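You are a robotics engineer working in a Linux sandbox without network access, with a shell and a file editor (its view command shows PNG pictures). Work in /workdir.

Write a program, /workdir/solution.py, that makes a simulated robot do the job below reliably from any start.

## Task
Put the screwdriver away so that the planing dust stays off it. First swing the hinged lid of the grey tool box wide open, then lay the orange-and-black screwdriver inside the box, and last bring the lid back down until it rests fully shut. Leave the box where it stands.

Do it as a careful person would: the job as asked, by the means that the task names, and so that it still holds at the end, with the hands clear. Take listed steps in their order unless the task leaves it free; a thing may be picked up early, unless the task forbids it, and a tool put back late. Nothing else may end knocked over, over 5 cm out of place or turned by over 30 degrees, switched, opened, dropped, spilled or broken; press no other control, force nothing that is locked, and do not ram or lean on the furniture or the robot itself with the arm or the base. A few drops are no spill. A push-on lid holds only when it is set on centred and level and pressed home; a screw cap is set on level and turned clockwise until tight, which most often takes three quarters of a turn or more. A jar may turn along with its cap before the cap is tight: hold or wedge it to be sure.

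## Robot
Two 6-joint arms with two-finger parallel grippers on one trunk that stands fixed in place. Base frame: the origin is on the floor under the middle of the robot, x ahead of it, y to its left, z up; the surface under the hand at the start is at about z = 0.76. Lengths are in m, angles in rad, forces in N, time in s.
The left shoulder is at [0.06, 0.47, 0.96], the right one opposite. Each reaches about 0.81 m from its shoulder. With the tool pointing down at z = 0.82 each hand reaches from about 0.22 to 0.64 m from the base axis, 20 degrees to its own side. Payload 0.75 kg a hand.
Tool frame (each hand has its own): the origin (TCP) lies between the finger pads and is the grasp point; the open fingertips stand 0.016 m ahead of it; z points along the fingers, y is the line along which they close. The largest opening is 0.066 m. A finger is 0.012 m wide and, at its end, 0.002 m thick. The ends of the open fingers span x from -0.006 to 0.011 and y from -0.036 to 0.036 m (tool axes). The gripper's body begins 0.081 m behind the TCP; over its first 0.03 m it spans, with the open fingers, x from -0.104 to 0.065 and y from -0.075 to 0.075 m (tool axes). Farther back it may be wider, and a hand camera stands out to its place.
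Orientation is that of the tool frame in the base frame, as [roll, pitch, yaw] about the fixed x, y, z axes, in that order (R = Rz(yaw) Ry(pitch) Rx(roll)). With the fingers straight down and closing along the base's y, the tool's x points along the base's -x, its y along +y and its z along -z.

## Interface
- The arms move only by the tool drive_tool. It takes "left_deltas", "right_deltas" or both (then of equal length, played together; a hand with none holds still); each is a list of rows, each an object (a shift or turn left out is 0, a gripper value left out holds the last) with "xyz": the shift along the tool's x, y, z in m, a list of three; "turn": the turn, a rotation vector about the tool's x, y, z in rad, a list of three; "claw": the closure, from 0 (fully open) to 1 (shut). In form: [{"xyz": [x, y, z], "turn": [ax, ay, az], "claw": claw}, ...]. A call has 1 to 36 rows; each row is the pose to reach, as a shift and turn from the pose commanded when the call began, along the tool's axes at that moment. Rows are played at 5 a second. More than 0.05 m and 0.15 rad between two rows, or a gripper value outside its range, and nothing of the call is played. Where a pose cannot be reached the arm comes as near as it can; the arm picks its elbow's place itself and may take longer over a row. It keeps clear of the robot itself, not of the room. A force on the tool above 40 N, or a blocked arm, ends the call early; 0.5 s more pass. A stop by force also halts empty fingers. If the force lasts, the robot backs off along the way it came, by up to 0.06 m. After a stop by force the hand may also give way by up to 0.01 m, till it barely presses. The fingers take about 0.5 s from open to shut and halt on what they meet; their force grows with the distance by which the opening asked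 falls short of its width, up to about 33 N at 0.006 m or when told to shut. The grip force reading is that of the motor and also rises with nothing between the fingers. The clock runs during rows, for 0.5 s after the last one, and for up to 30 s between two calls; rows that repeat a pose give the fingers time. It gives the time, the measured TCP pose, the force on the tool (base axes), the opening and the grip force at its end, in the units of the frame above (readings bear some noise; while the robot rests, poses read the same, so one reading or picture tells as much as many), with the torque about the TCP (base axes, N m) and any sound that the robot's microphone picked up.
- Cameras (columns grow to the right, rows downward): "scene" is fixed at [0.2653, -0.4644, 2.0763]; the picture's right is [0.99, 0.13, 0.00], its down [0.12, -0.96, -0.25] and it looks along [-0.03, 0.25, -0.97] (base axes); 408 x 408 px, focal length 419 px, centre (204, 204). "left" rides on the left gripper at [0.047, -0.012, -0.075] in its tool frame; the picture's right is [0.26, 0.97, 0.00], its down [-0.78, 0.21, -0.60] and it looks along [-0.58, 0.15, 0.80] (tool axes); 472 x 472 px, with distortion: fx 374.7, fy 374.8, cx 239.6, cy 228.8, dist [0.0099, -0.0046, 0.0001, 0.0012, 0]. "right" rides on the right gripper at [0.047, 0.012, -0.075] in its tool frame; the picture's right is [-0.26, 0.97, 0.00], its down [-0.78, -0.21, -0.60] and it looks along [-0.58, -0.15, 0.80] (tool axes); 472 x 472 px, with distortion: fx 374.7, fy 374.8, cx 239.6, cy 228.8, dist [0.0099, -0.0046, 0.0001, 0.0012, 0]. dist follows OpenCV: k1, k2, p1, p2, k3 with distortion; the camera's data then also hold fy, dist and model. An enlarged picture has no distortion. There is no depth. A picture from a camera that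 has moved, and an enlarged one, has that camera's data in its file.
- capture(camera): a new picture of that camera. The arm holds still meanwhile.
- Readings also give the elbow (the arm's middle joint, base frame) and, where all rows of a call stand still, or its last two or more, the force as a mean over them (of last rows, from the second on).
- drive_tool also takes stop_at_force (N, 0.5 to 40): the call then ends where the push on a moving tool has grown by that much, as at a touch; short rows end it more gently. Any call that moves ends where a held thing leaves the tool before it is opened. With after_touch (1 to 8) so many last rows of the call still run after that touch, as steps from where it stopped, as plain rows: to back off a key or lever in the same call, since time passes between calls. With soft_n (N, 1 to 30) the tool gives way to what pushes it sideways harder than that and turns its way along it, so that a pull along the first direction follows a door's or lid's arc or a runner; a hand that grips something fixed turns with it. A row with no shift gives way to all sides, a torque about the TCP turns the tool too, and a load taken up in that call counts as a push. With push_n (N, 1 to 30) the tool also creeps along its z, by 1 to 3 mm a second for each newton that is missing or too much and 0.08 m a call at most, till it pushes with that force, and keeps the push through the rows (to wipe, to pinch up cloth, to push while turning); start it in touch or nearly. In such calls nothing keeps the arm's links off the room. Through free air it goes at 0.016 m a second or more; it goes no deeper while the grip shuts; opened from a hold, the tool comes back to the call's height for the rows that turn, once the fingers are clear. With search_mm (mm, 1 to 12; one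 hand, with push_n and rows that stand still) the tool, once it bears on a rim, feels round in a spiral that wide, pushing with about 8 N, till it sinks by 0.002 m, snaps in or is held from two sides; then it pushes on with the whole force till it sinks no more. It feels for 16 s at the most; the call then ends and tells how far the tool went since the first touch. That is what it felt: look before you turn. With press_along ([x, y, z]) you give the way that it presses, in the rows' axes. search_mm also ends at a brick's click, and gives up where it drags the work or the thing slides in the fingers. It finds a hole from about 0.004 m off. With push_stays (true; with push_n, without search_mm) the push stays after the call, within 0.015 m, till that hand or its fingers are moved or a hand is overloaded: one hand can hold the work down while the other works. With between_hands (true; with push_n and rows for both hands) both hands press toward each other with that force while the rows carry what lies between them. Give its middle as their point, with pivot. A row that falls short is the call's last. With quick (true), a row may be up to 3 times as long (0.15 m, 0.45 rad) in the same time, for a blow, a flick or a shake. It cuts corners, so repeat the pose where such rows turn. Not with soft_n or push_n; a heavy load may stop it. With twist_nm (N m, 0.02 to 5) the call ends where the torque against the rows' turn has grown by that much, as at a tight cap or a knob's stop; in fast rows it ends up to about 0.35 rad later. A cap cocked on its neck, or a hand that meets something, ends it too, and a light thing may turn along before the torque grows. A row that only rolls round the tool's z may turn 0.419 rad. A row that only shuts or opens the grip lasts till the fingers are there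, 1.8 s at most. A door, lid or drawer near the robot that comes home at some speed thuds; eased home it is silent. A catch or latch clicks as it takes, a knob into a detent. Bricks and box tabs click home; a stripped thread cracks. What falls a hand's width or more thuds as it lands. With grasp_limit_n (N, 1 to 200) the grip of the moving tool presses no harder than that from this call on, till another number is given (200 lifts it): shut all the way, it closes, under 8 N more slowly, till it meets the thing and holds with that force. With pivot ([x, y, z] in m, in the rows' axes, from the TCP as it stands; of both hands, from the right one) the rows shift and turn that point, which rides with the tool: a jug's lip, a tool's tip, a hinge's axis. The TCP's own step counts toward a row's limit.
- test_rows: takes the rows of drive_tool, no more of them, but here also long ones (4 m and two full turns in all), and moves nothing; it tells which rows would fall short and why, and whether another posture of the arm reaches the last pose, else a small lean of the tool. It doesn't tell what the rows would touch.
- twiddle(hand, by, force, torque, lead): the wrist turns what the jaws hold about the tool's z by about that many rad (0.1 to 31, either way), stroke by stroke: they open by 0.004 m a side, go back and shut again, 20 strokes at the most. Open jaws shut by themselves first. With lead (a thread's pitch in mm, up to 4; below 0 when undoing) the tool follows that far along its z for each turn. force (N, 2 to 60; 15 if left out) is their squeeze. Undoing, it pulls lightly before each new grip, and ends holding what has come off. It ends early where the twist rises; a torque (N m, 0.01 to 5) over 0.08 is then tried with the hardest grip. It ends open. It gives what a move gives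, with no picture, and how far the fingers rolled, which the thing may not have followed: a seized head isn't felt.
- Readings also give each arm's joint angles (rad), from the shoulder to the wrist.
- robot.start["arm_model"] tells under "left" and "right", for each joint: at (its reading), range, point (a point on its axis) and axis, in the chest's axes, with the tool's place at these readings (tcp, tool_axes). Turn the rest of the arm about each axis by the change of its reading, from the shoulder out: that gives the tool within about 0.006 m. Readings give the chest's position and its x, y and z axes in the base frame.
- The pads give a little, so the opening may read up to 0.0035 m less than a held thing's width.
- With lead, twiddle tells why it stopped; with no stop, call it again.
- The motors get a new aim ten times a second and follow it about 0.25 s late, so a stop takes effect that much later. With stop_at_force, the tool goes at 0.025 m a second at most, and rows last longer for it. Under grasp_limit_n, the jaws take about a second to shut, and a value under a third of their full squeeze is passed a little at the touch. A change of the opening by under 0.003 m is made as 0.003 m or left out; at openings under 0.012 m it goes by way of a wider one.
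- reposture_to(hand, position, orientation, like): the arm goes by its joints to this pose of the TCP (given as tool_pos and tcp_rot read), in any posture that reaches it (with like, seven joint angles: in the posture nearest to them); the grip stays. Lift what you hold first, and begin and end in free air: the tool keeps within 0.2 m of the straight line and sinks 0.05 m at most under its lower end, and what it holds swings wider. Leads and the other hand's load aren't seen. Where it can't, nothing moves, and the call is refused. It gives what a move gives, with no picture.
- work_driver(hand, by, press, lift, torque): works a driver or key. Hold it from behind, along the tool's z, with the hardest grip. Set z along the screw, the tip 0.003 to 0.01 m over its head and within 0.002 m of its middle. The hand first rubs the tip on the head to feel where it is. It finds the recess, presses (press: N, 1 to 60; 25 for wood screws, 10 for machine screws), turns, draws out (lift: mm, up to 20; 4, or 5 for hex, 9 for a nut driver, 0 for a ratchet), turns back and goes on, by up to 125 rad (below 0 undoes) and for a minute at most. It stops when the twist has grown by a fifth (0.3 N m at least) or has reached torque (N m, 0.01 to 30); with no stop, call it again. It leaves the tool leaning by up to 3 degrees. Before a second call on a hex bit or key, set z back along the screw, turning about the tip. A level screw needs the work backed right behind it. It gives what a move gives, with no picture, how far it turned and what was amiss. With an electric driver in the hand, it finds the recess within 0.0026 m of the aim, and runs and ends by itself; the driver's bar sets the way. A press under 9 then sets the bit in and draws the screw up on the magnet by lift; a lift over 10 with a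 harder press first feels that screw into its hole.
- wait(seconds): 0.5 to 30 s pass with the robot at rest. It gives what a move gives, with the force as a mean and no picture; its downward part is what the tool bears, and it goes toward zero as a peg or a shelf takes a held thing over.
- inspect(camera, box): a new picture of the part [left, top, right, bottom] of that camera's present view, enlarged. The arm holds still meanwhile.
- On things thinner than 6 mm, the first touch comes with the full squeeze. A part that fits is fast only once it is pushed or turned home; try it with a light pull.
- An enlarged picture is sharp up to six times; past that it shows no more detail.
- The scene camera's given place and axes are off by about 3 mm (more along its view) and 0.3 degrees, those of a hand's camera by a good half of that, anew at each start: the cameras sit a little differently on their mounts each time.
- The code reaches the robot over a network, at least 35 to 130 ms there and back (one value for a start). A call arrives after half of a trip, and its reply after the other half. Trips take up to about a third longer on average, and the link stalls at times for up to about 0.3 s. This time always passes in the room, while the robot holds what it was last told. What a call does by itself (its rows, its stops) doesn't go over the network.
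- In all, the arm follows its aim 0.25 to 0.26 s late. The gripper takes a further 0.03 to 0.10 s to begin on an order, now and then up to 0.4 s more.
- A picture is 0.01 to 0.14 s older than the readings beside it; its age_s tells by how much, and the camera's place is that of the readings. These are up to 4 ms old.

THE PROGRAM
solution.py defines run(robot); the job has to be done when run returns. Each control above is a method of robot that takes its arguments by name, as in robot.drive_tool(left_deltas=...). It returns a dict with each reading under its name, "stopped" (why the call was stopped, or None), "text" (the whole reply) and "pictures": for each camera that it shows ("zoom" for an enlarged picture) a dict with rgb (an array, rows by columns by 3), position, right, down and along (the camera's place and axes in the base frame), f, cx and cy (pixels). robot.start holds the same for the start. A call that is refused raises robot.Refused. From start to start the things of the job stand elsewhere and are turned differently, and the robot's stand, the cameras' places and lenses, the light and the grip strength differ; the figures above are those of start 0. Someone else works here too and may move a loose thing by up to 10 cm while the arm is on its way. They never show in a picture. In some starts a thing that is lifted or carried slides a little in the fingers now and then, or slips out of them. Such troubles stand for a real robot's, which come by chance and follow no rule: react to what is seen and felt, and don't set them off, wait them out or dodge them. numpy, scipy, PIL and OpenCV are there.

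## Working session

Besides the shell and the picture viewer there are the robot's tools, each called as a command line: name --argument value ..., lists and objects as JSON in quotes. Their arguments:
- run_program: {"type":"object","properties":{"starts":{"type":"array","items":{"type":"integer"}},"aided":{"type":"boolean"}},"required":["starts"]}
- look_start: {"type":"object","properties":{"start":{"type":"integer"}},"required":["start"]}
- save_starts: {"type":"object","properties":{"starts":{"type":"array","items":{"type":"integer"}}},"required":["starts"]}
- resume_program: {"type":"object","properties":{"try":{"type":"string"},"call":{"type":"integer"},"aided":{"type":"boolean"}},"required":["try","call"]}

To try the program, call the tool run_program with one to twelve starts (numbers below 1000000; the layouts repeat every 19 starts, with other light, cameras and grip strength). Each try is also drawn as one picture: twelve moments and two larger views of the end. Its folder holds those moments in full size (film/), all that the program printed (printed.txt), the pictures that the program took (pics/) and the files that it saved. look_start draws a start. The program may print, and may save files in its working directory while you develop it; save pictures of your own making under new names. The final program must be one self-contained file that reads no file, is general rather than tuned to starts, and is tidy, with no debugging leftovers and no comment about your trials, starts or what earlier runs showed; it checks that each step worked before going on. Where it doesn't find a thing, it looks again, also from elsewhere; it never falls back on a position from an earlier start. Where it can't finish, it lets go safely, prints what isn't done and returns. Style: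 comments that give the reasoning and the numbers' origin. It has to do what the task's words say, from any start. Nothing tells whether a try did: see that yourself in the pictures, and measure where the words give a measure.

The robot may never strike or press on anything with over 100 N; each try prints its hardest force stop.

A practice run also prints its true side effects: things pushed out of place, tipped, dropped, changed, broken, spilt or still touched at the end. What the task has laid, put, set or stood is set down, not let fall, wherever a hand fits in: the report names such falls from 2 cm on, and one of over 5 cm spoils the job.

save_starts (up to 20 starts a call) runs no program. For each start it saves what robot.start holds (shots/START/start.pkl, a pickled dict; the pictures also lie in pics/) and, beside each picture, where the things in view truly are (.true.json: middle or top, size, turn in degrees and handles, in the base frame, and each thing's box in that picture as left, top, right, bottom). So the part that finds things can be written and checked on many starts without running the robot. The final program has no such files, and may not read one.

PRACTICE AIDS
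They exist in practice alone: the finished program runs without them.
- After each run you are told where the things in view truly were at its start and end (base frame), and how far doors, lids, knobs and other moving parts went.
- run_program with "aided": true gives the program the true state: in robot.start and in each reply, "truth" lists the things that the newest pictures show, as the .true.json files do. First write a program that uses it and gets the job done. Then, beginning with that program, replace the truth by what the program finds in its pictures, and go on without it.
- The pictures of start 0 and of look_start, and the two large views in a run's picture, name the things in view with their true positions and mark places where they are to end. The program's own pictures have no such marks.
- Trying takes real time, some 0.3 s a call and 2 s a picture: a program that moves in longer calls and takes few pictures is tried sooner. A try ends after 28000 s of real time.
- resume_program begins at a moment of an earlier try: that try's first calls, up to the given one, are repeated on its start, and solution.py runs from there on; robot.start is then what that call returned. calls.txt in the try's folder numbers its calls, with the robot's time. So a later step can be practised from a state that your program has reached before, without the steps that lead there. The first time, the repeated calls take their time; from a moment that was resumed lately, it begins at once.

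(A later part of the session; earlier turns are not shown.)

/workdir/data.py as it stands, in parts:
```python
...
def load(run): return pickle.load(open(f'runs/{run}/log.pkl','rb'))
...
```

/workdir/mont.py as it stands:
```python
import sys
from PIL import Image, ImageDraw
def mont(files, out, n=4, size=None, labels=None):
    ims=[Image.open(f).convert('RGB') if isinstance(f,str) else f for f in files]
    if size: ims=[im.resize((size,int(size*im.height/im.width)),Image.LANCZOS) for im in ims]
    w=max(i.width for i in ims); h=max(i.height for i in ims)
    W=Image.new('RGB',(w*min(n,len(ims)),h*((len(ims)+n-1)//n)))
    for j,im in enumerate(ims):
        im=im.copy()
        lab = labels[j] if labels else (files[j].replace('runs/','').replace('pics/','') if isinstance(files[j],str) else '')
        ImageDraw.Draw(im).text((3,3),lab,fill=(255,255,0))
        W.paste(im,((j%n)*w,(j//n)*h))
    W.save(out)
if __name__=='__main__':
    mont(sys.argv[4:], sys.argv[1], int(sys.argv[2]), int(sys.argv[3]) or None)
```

View /workdir/view/a.png

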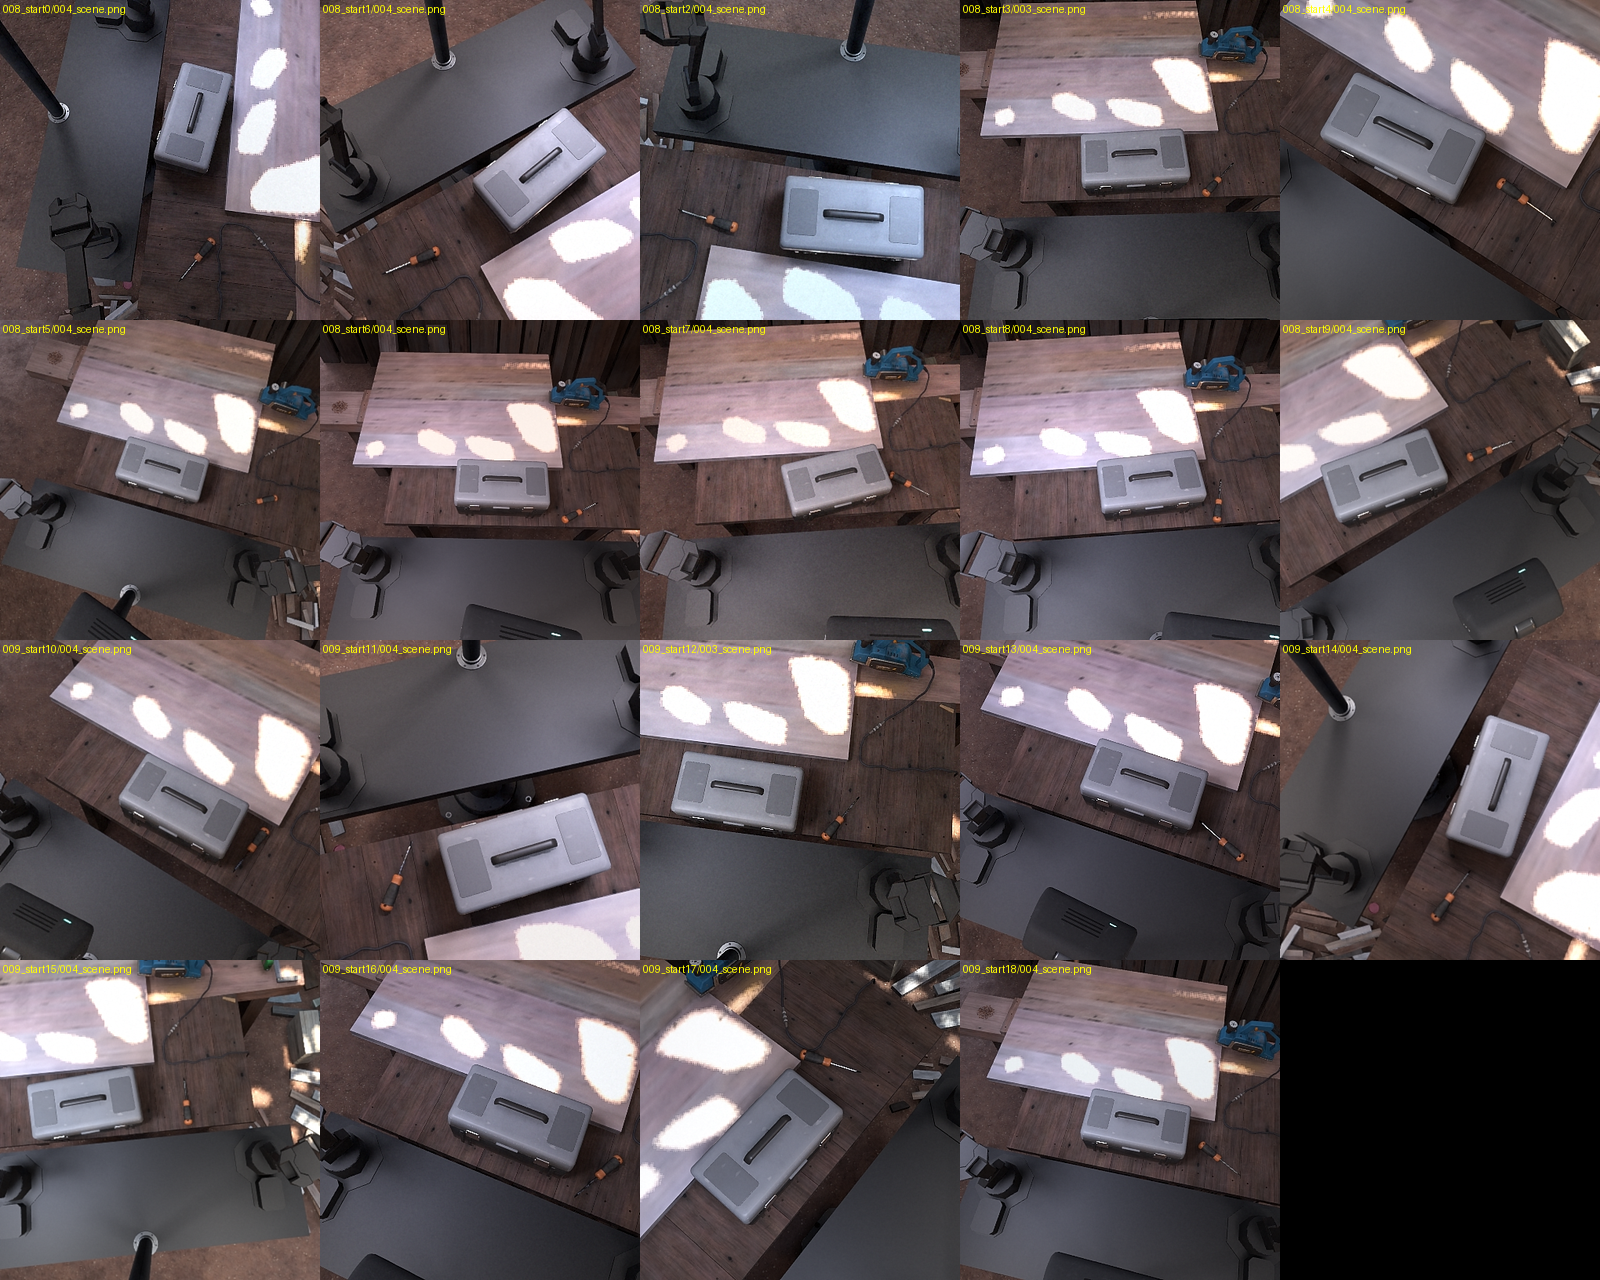

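View /workdir/view/b.png

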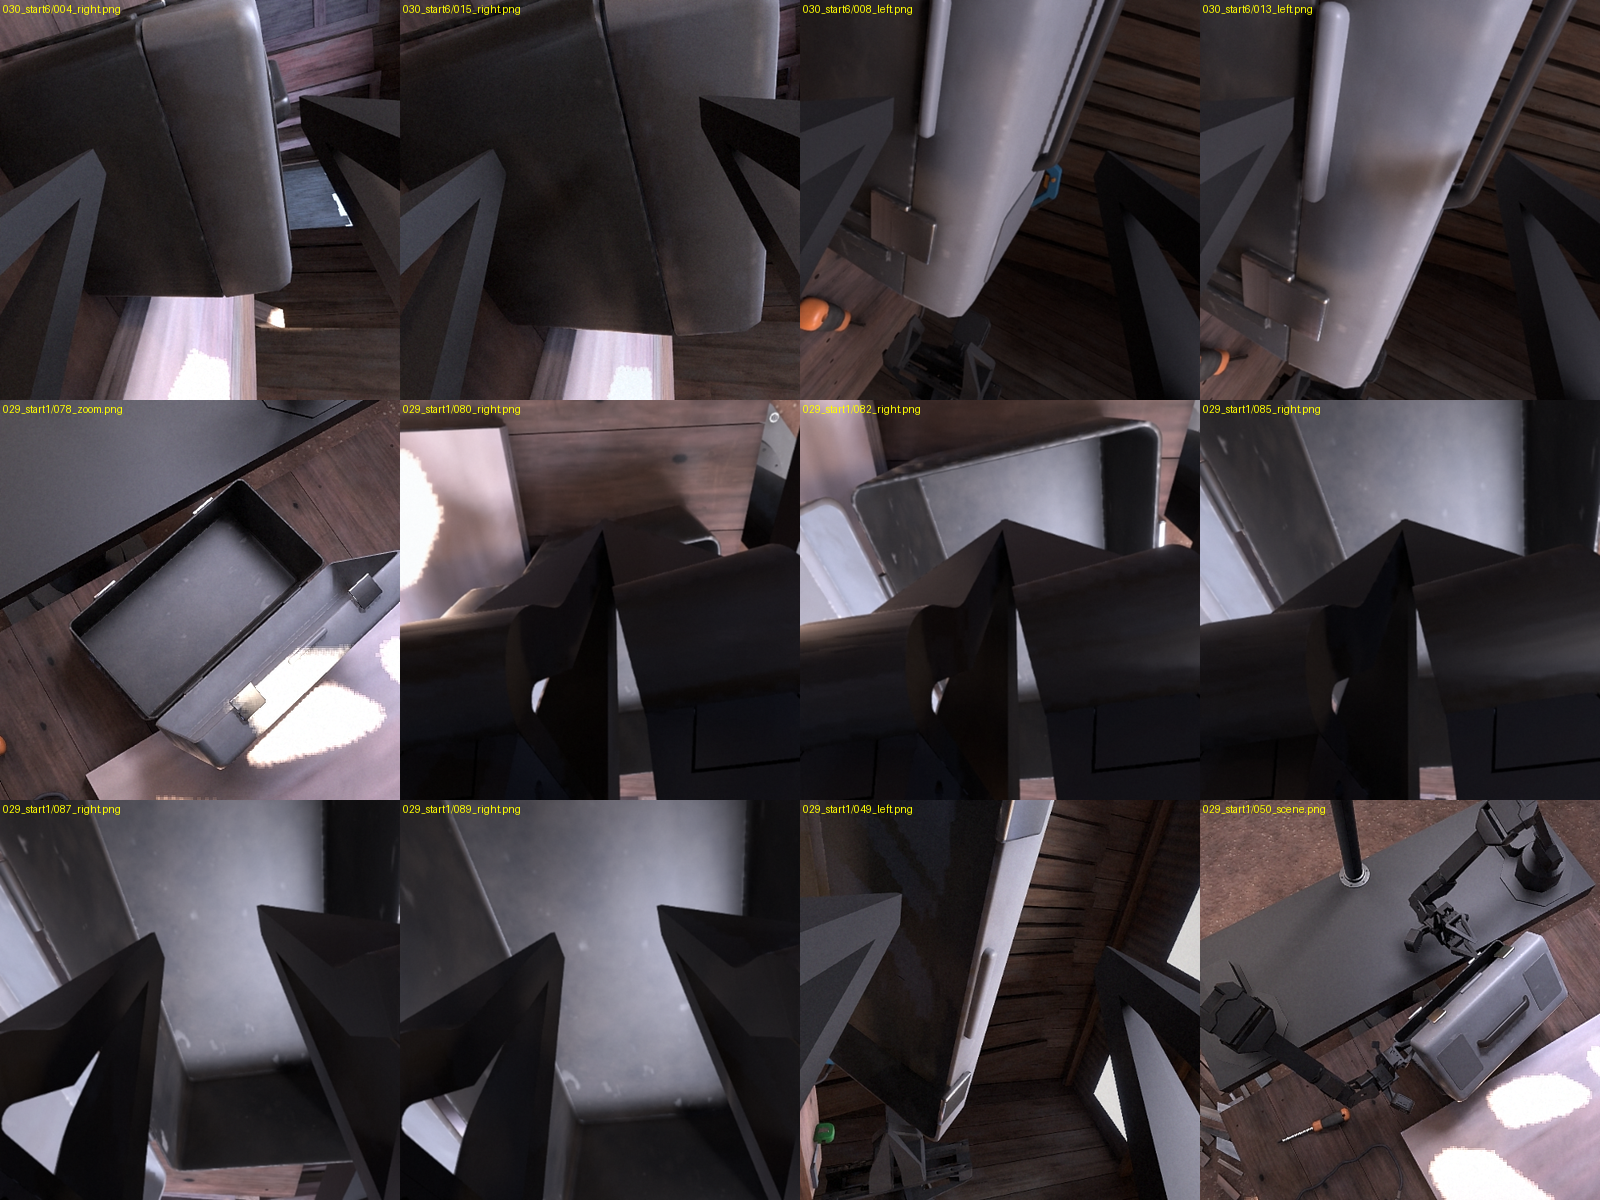

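```bash
cd /workdir && cat > /tmp/t.py <<'E'
import pickle, numpy as np
np.set_printoptions(precision=3, suppress=True, linewidth=200)
L=pickle.load(open('layouts.pkl','rb'))
print(L[0])
for k in range(19):
    s=pickle.load(open(f'shots/{k}/start.pkl','rb'))
    print(k, np.array(s['arm_model']['right']['point'][1])+s['chest position'], s['chest position'])
E
python3 /tmp/t.py; python3 mont.py view/a.png 5 320 $(for i in 0 1 2 3 4 5 6 7 8 9; do ls runs/008_start$i/pics/*_zoom.png | tail -1; done) $(for i in 10 11 12 13 14 15 16 17 18; do ls runs/009_start$i/pics/*_zoom.png | tail -1; done)
```

```text
(array([0.335, 0.026, 0.76 ]), array([[ 0.985,  0.174,  0.   ],
       [-0.174,  0.985,  0.   ],
       [ 0.   , -0.   ,  1.   ]]), {'name': 'cross screwdriver', 'centre': [0.409, -0.5, 0.775], 'size': [0.204, 0.034, 0.031], 'yaw': -123.0, 'tilt': 0, 'foot_top_z': [0.76, 0.791], 'handles': [[0.44, -0.453, 0.775]]})
0 [ 0.06 -0.47  0.96] [-0.0001, 0.0002, 0.96]
1 [ 0.06 -0.47  0.96] [0.0001, -0.0, 0.9599]
2 [ 0.06 -0.47  0.96] [0.0002, -0.0001, 0.9598]
3 [ 0.06 -0.47  0.96] [0.0, -0.0001, 0.9601]
4 [ 0.06 -0.47  0.96] [-0.0, -0.0, 0.9599]
5 [ 0.06 -0.47  0.96] [-0.0, -0.0, 0.9599]
6 [ 0.06 -0.47  0.96] [0.0, 0.0001, 0.9601]
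7 [ 0.06 -0.47  0.96] [-0.0001, 0.0002, 0.9602]
8 [ 0.06 -0.47  0.96] [0.0001, 0.0001, 0.96]
9 [ 0.06 -0.47  0.96] [-0.0001, -0.0, 0.96]
10 [ 0.06 -0.47  0.96] [-0.0001, 0.0002, 0.96]
11 [ 0.06 -0.47  0.96] [0.0001, 0.0001, 0.9601]
12 [ 0.06 -0.47  0.96] [0.0001, -0.0001, 0.9601]
13 [ 0.06 -0.47  0.96] [-0.0002, 0.0001, 0.96]
14 [ 0.06 -0.47  0.96] [-0.0002, 0.0001, 0.9601]
15 [ 0.06 -0.47  0.96] [-0.0001, -0.0, 0.96]
16 [ 0.06 -0.47  0.96] [-0.0001, -0.0001, 0.96]
17 [ 0.06 -0.47  0.96] [-0.0, -0.0002, 0.9601]
18 [ 0.06 -0.47  0.96] [-0.0, -0.0, 0.9599]
```

View /workdir/view/a.png

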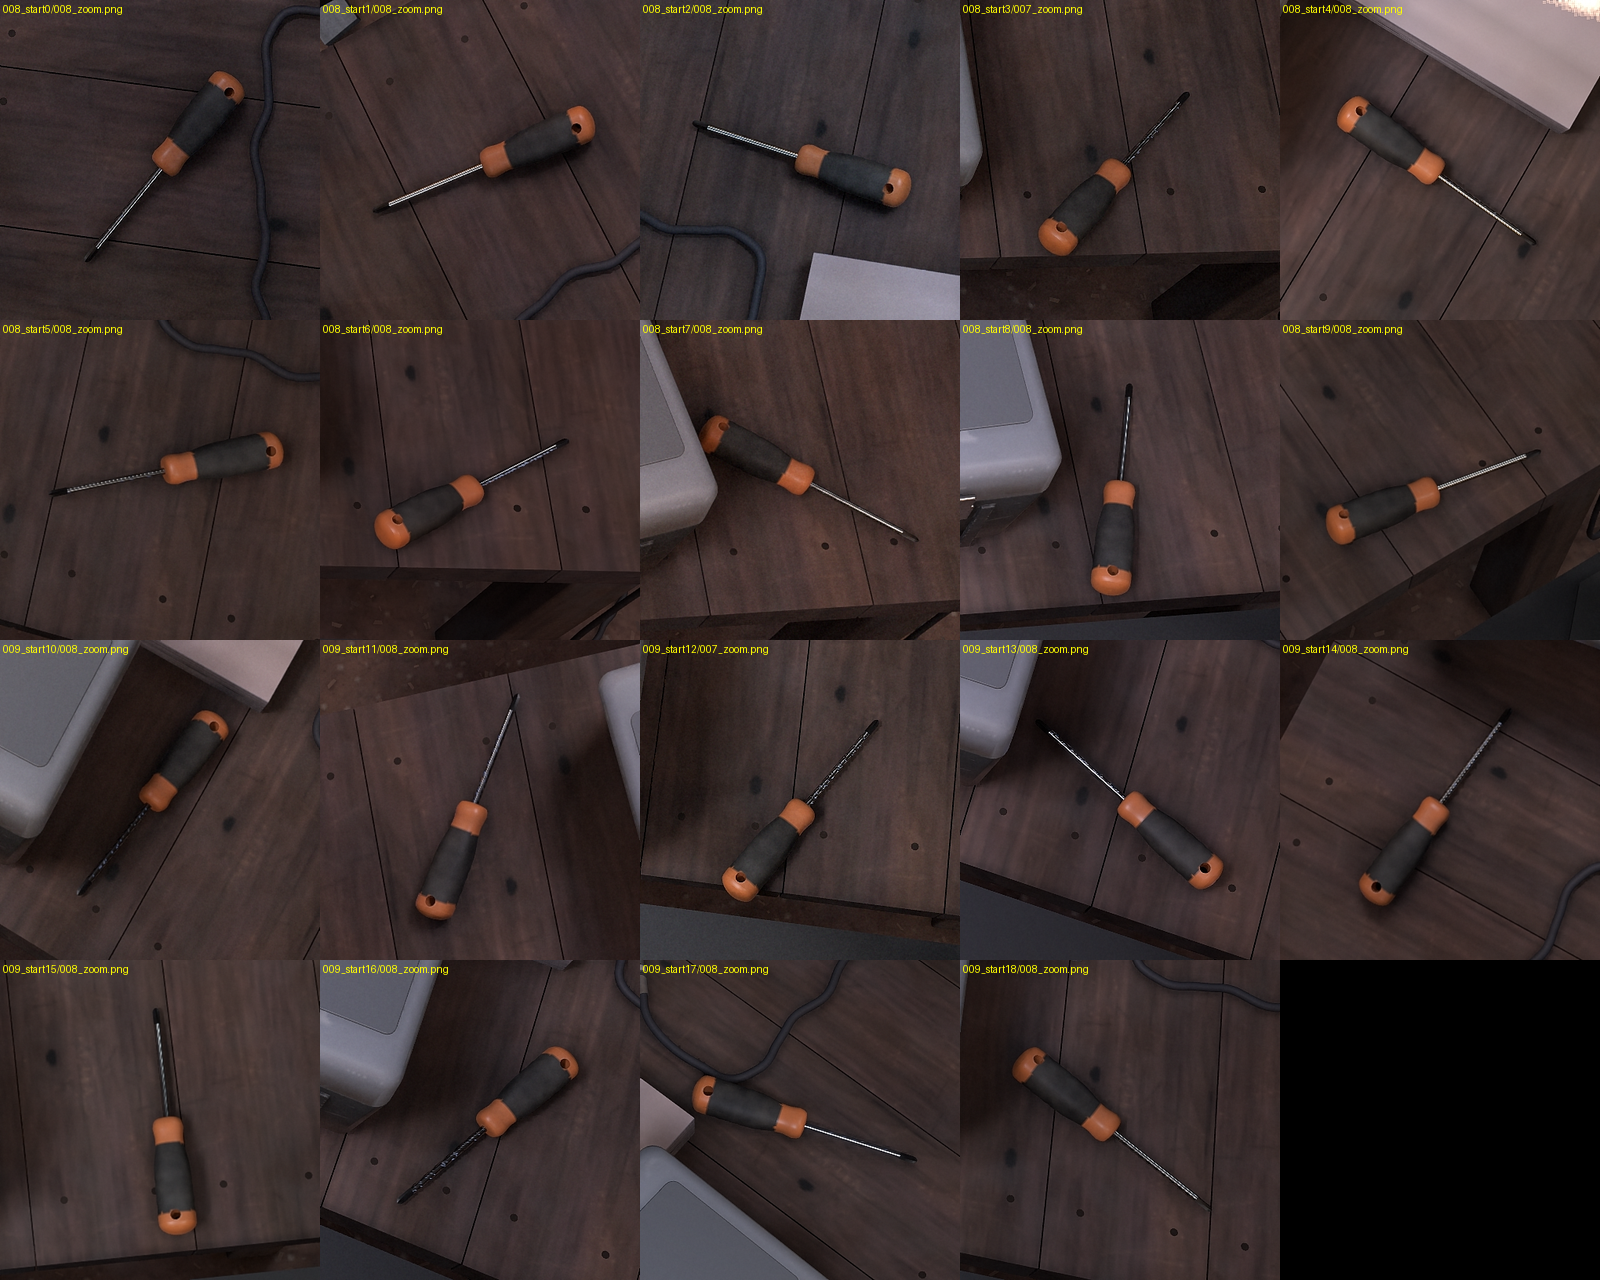

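```bash
cd /workdir && cat > /tmp/t.py <<'E'
import pickle, numpy as np
np.set_printoptions(precision=3, suppress=True, linewidth=200)
L=pickle.load(open('layouts.pkl','rb'))
for k in range(19):
    o,Rb,s=L[k]; h=np.array(s['handles'][0]); c=np.array(s['centre']); d=c-h; yaw=np.degrees(np.arctan2(d[1],d[0])); by=np.degrees(np.arctan2(Rb[1,0],Rb[0,0]))
    print(k,o[:2],round(by),'h',h[:2],'yaw',round(yaw),'| in box',(Rb.T@(h-o))[:2],round(yaw-by), 'reach',np.linalg.norm((h-[.06,-.47,0])[:2]).round(2),np.linalg.norm((o+Rb@[0,-.1,0]-[.06,-.47,0])[:2]).round(2))
s=pickle.load(open('shots/0/start.pkl','rb')); print(s['arm_model']['right'])
E
python3 /tmp/t.py; cat runs/030_start6/printed.txt | cut -c1-220; python3 - <<'E'
import pickle
L=pickle.load(open('/workdir/runs/030_start6/log.pkl','rb'))
print(L[5][2]['text']); print(L[5][2].keys()); print(L[4][2]['pictures']['right'].keys()); print(L[4][2]['truth'])
E
```

```text
0 [0.335 0.026] -10 h [ 0.44  -0.453] yaw -123 | in box [ 0.187 -0.453] -113 reach 0.38 0.47
1 [0.333 0.064] 9 h [ 0.38  -0.388] yaw -97 | in box [-0.024 -0.454] -106 reach 0.33 0.52
2 [0.364 0.057] 4 h [ 0.43  -0.328] yaw -98 | in box [ 0.039 -0.389] -102 reach 0.4 0.53
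3 [0.379 0.034] 2 h [ 0.295 -0.286] yaw -45 | in box [-0.095 -0.317] -47 reach 0.3 0.52
4 [0.355 0.154] 6 h [ 0.412 -0.17 ] yaw -93 | in box [ 0.023 -0.328] -99 reach 0.46 0.61
5 [0.37  0.016] -1 h [ 0.398 -0.526] yaw 117 | in box [ 0.037 -0.541] 118 reach 0.34 0.49
6 [ 0.403 -0.038] -1 h [ 0.304 -0.363] yaw -62 | in box [-0.093 -0.327] -61 reach 0.27 0.48
7 [ 0.365 -0.048] 11 h [ 0.4   -0.347] yaw -123 | in box [-0.023 -0.3  ] -134 reach 0.36 0.46
8 [ 0.365 -0.022] 3 h [ 0.259 -0.306] yaw -17 | in box [-0.121 -0.278] -20 reach 0.26 0.47
9 [0.392 0.014] -10 h [ 0.322 -0.342] yaw -99 | in box [-0.007 -0.363] -89 reach 0.29 0.5
10 [0.394 0.015] 3 h [ 0.473 -0.262] yaw 173 | in box [ 0.064 -0.281] 170 reach 0.46 0.51
11 [0.391 0.001] 4 h [ 0.415 -0.368] yaw 148 | in box [-0.002 -0.37 ] 144 reach 0.37 0.5
12 [0.305 0.051] -1 h [ 0.239 -0.27 ] yaw -33 | in box [-0.06  -0.322] -32 reach 0.27 0.49
13 [0.373 0.025] 0 h [ 0.282 -0.341] yaw 64 | in box [-0.091 -0.366] 64 reach 0.26 0.5
14 [0.366 0.   ] 9 h [ 0.4   -0.424] yaw 81 | in box [-0.033 -0.424] 72 reach 0.34 0.49
15 [0.323 0.171] 4 h [ 0.27  -0.215] yaw -1 | in box [-0.08  -0.381] -5 reach 0.33 0.6
16 [0.373 0.025] 0 h [ 0.376 -0.3  ] yaw 152 | in box [ 0.003 -0.325] 152 reach 0.36 0.5
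17 [ 0.425 -0.012] -2 h [ 0.529 -0.341] yaw -157 | in box [ 0.115 -0.325] -155 reach 0.49 0.51
18 [0.373 0.025] 0 h [ 0.366 -0.291] yaw -119 | in box [-0.007 -0.316] -119 reach 0.35 0.5
{'at': [0.85556, 0.06772, 0.0, 1.0081, 0.00175, 2.07485, 0.85399], 'range': [[-3.05433, 3.05433], [-1.81514, 1.22173], [0.0, 0.0], [0.03491, 3.10669], [-3.05433, 3.05433], [-1.8326, 2.19911], [-3.05433, 3.05433]], 'point': [[0.06, -0.47, -0.048], [0.06, -0.47, 0.0], [0.06, -0.47, 0.0], [0.1123, -0.4098, 0.2953], [0.2277, -0.277, 0.3903], [0.2854, -0.2105, 0.4378], [0.2846, -0.2111, 0.333]], 'axis': [[0.0, 0.0, 1.0], [-0.755, 0.6558, 0.0], [0.0, 0.0, 0.0], [-0.755, 0.6558, 0.0], [0.5771, 0.6643, 0.475], [-0.7555, 0.6551, 0.0016], [-0.0071, -0.0058, -1.0]], 'slides': [False, False, False, False, False, False, False], 'tcp': [0.284, -0.2117, 0.238], 'tool_axes': [[-1.0, -0.0017, 0.0064], [-0.0017, 1.0, -0.0058], [-0.0063, -0.0058, -1.0]]}
19 pinched l [-109.    1.  156.] lag [ 2. -3.  9.] F [-3. 19.  3.] gap 0.0572 box [0.403, -0.038] -91.0 0 lid 0.0
24 pop 4 -16 l [-98.  11. 172.] lag [ -8. -13.  41.] F [ -1.  18. -12.] gap 0.0560 r [ -62. -203.  101.] lag [-4. 10. -2.] F [ -9. -24.  15.] gap 0.0000 box [0.414, -0.026] -92.0 0 lid 4.2
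29 lifted l [-73.  -4. 253.] lag [ 3.  3. 30.] F [-2.  0. -6.] gap 0.0540 box [0.406, -0.042] -90.0 0 lid 27.2
   !! 30 stopped in row 2 (left hand): the held thing left the tool; the commanded pose is now the measured one
33 prop r [ -52. -183.  177.] lag [ 3.  1. 10.] F [ -1.  -1. -11.] gap 0.0000 box [0.406, -0.042] -90.0 0 lid 33.2
36 A off l [-136.   -8.  282.] lag [-0.  7. 46.] F [ 1.  0. -8.] gap 0.0656 box [0.406, -0.042] -90.0 0 lid 26.3
[ 0.    0.16  2.43  1.45  1.4  -1.04]
44 A in l [112. 183. 300.] lag [ 5. -3.  8.] F [-16.   7.  -0.] gap 0.0000 box [0.406, -0.042] -90.0 0 lid 26.8
48 B up r [   2. -183.  259.] lag [ 2. -0. 14.] F [ -0.  -1. -11.] gap 0.0000 box [0.406, -0.042] -90.0 0 lid 57.1
49 both 66 l [135. 179. 298.] lag [2. 0. 8.] F [-17.   4.   0.] gap 0.0000 r [  22. -183.  278.] lag [ 3. -1.  7.] F [-6. -2. -5.] gap 0.0000 box [0.406, -0.042] -90.0 0 lid 65.1
50 both 74 l [157. 180. 292.] lag [3. 1. 9.] F [-18.   4.  -0.] gap 0.0000 r [  43. -184.  288.] lag [ 3. -0.  1.] F [-13.   0.   0.] gap 0.0000 box [0.406, -0.042] -90.0 0 lid 76.6
51 both 82 l [183. 183. 283.] lag [-0. -1.  9.] F [-19.   4.  -0.] gap 0.0000 r [  66. -183.  290.] lag [ 4. -1. -0.] F [-13.   0.   1.] gap 0.0000 box [0.406, -0.042] -90.0 0 lid 95.2
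52 both 90 l [204. 184. 272.] lag [-2. -4.  9.] F [-19.   5.  -0.] gap 0.0000 r [  93. -184.  291.] lag [ 2. -0.  0.] F [-14.   0.   0.] gap 0.0000 box [0.406, -0.042] -90.0 0 lid 102.2
53 both 98 l [218. 178. 254.] lag [-0. -2. 11.] F [-24.   6.   0.] gap 0.0000 r [  94. -184.  292.] lag [0. 1. 1.] F [-4. -1.  2.] gap 0.0000 box [0.406, -0.042] -90.0 0 lid 105.0
54 end l [232. 178. 243.] lag [ 1.  1. 11.] F [-26.   6.   1.] gap 0.0000 box [0.406, -0.042] -90.0 0 lid 105.0
[ 0.25  0.88  0.94  1.53  1.12 -0.21] [ 0.13  0.27  1.85  1.61  1.17 -0.54]
55 out l [216. 278. 237.] lag [-2.  0. 31.] F [25. -3. -5.] gap 0.0000 box [0.406, -0.042] -90.0 0 lid 105.0
64 in l [234. 181. 242.] lag [-0. -1.  8.] F [-24.   7.   1.] gap 0.0000 r [  85. -185.  290.] lag [4. 1. 2.] F [-13.  -4.   0.] gap 0.0000 box [0.406, -0.042] -90.0 0 lid 105.0
65 both 104 l [212. 180. 241.] lag [-4. -1. 34.] F [26. -6. -4.] gap 0.0000 box [0.406, -0.042] -90.0 0 lid 105.0
66 both 96 l [193. 184. 277.] lag [-9. -4. 36.] F [25. -6. -5.] gap 0.0000 box [0.406, -0.042] -90.0 0 lid 98.8
67 both 88 l [166. 180. 294.] lag [-8. -3. 32.] F [24. -4. -3.] gap 0.0000 box [0.406, -0.042] -90.0 0 lid 89.4
68 both 80 l [143. 179. 301.] lag [-9. -2. 28.] F [22. -4. -2.] gap 0.0000 box [0.406, -0.042] -90.0 0 lid 82.0
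69 both 72 l [116. 179. 303.] lag [-6. -0. 25.] F [20. -4. -3.] gap 0.0000 box [0.406, -0.042] -90.0 0 lid 73.3
70 both 64 l [ 94. 181. 303.] lag [-6. -1. 23.] F [18. -4. -2.] gap 0.0000 box [0.406, -0.042] -90.0 0 lid 66.6
71 both 56 l [ 69. 179. 301.] lag [-5.  1. 20.] F [18. -4. -3.] gap 0.0000 box [0.406, -0.042] -90.0 0 lid 46.0
72 A out l [ 68. 276. 317.] lag [-5.  2. 18.] F [16. -3. -2.] gap 0.0000 box [0.406, -0.042] -90.0 0 lid 45.8
73 down 37 r [ -39. -183.  212.] lag [ 0. -1. -3.] F [-1.  1.  6.] gap 0.0000 box [0.406, -0.042] -90.0 0 lid 37.5
74 down 29 r [ -49. -184.  188.] lag [-1. -0. -2.] F [ 1. -1.  5.] gap 0.0000 box [0.406, -0.041] -90.0 0 lid 29.1
75 down 21 r [ -56. -184.  166.] lag [-1.  0. -1.] F [-2. -2.  5.] gap 0.0000 box [0.408, -0.04] -89.0 0 lid 21.1
76 down 14 r [ -60. -184.  146.] lag [-1.  1. -0.] F [ 2. -2.  4.] gap 0.0000 box [0.408, -0.04] -89.0 0 lid 14.2
77 draw r [ -60. -187.  143.] lag [-1. -1. -1.] F [0. 2. 3.] gap 0.0000 box [0.408, -0.04] -89.0 0 lid 12.6
78 draw r [ -60. -199.  137.] lag [-1. -1. -1.] F [2. 2. 3.] gap 0.0000 box [0.408, -0.04] -89.0 0 lid 7.8
79 draw r [ -59. -208.  134.] lag [-1. -1. -0.] F [2. 2. 4.] gap 0.0000 box [0.408, -0.04] -89.0 0 lid 4.7
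80 draw r [ -59. -218.  135.] lag [-2. -2.  1.] F [4. 3. 0.] gap 0.0000 box [0.408, -0.04] -89.0 0 lid 2.8
81 draw r [ -60. -245.  134.] lag [-1. -0.  5.] F [  9.   1. -11.] gap 0.0000 box [0.408, -0.04] -89.0 0 lid 2.2
time_s: 7.7
left_tool_pos: [0.216, -0.0318, 1.0591]
left_tcp_rot: [1.93, -0.028, 1.561]
left_force: [1.1, 18.9, -2.3]
left_wrist_torque: [0.14, 0.1, 0.36]
left_finger_gap: 0.066
left_gripper_force: 0.0
left_joint angles: [1.632, 0.55, 0.0, 1.204, -1.206, 1.562, 0.164]
left_elbow: [0.0471, 0.2632, 1.1849]
right_tool_pos: [0.3284, -0.3229, 0.9078]
right_tcp_rot: [1.709, 0.019, 3.126]
right_force: [-0.1, -1.9, 6.4]
right_wrist_torque: [0.32, 0.03, 0.2]
right_finger_gap: 0.066
right_gripper_force: 0.1
right_joint angles: [-0.188, 0.377, 0.0, 2.412, 1.361, 1.499, -1.243]
right_elbow: [0.223, -0.5012, 1.2171]
chest position: [0.0, 0.0001, 0.9601]
chest axes: [[1.0, 0.0, 0.0], [0.0, 1.0, 0.0], [0.0, 0.0, 1.0]]
dict_keys(['stopped', 'text', 'time_s', 'left_tool_pos', 'left_tcp_rot', 'left_force', 'left_wrist_torque', 'left_finger_gap', 'left_gripper_force', 'left_joint angles', 'left_elbow', 'right_tool_pos', 'right_tcp_rot', 'right_force', 'right_wrist_torque', 'right_finger_gap', 'right_gripper_force', 'right_joint angles', 'right_elbow', 'chest position', 'chest axes', 'truth', 'pictures'])
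dict_keys(['position', 'right', 'down', 'along', 'f', 'cx', 'cy', 'fy', 'dist', 'model', 'age_s', 'rgb'])
[{'name': 'tool box lid', 'centre': [0.402, -0.038, 0.927], 'handles': [[0.296, -0.036, 0.89]], 'moves': 'turns', 'axis': [0.02, 1.0, 0.0], 'pivot': [0.509, -0.041, 0.884], 'now': -0.0, 'shut_open': [0.0, 105.0]}, {'name': 'cross screwdriver', 'centre': [0.331, -0.413, 0.775], 'size': [0.204, 0.034, 0.031], 'yaw': -62.0, 'tilt': 0, 'foot_top_z': [0.76, 0.791], 'handles': [[0.304, -0.363, 0.775]]}, {'name': 'tool box', 'centre': [0.403, -0.038, 0.821], 'size': [0.4, 0.208, 0.123], 'yaw': -91.0, 'tilt': 0, 'foot_top_z': [0.76, 0.883]}]
```

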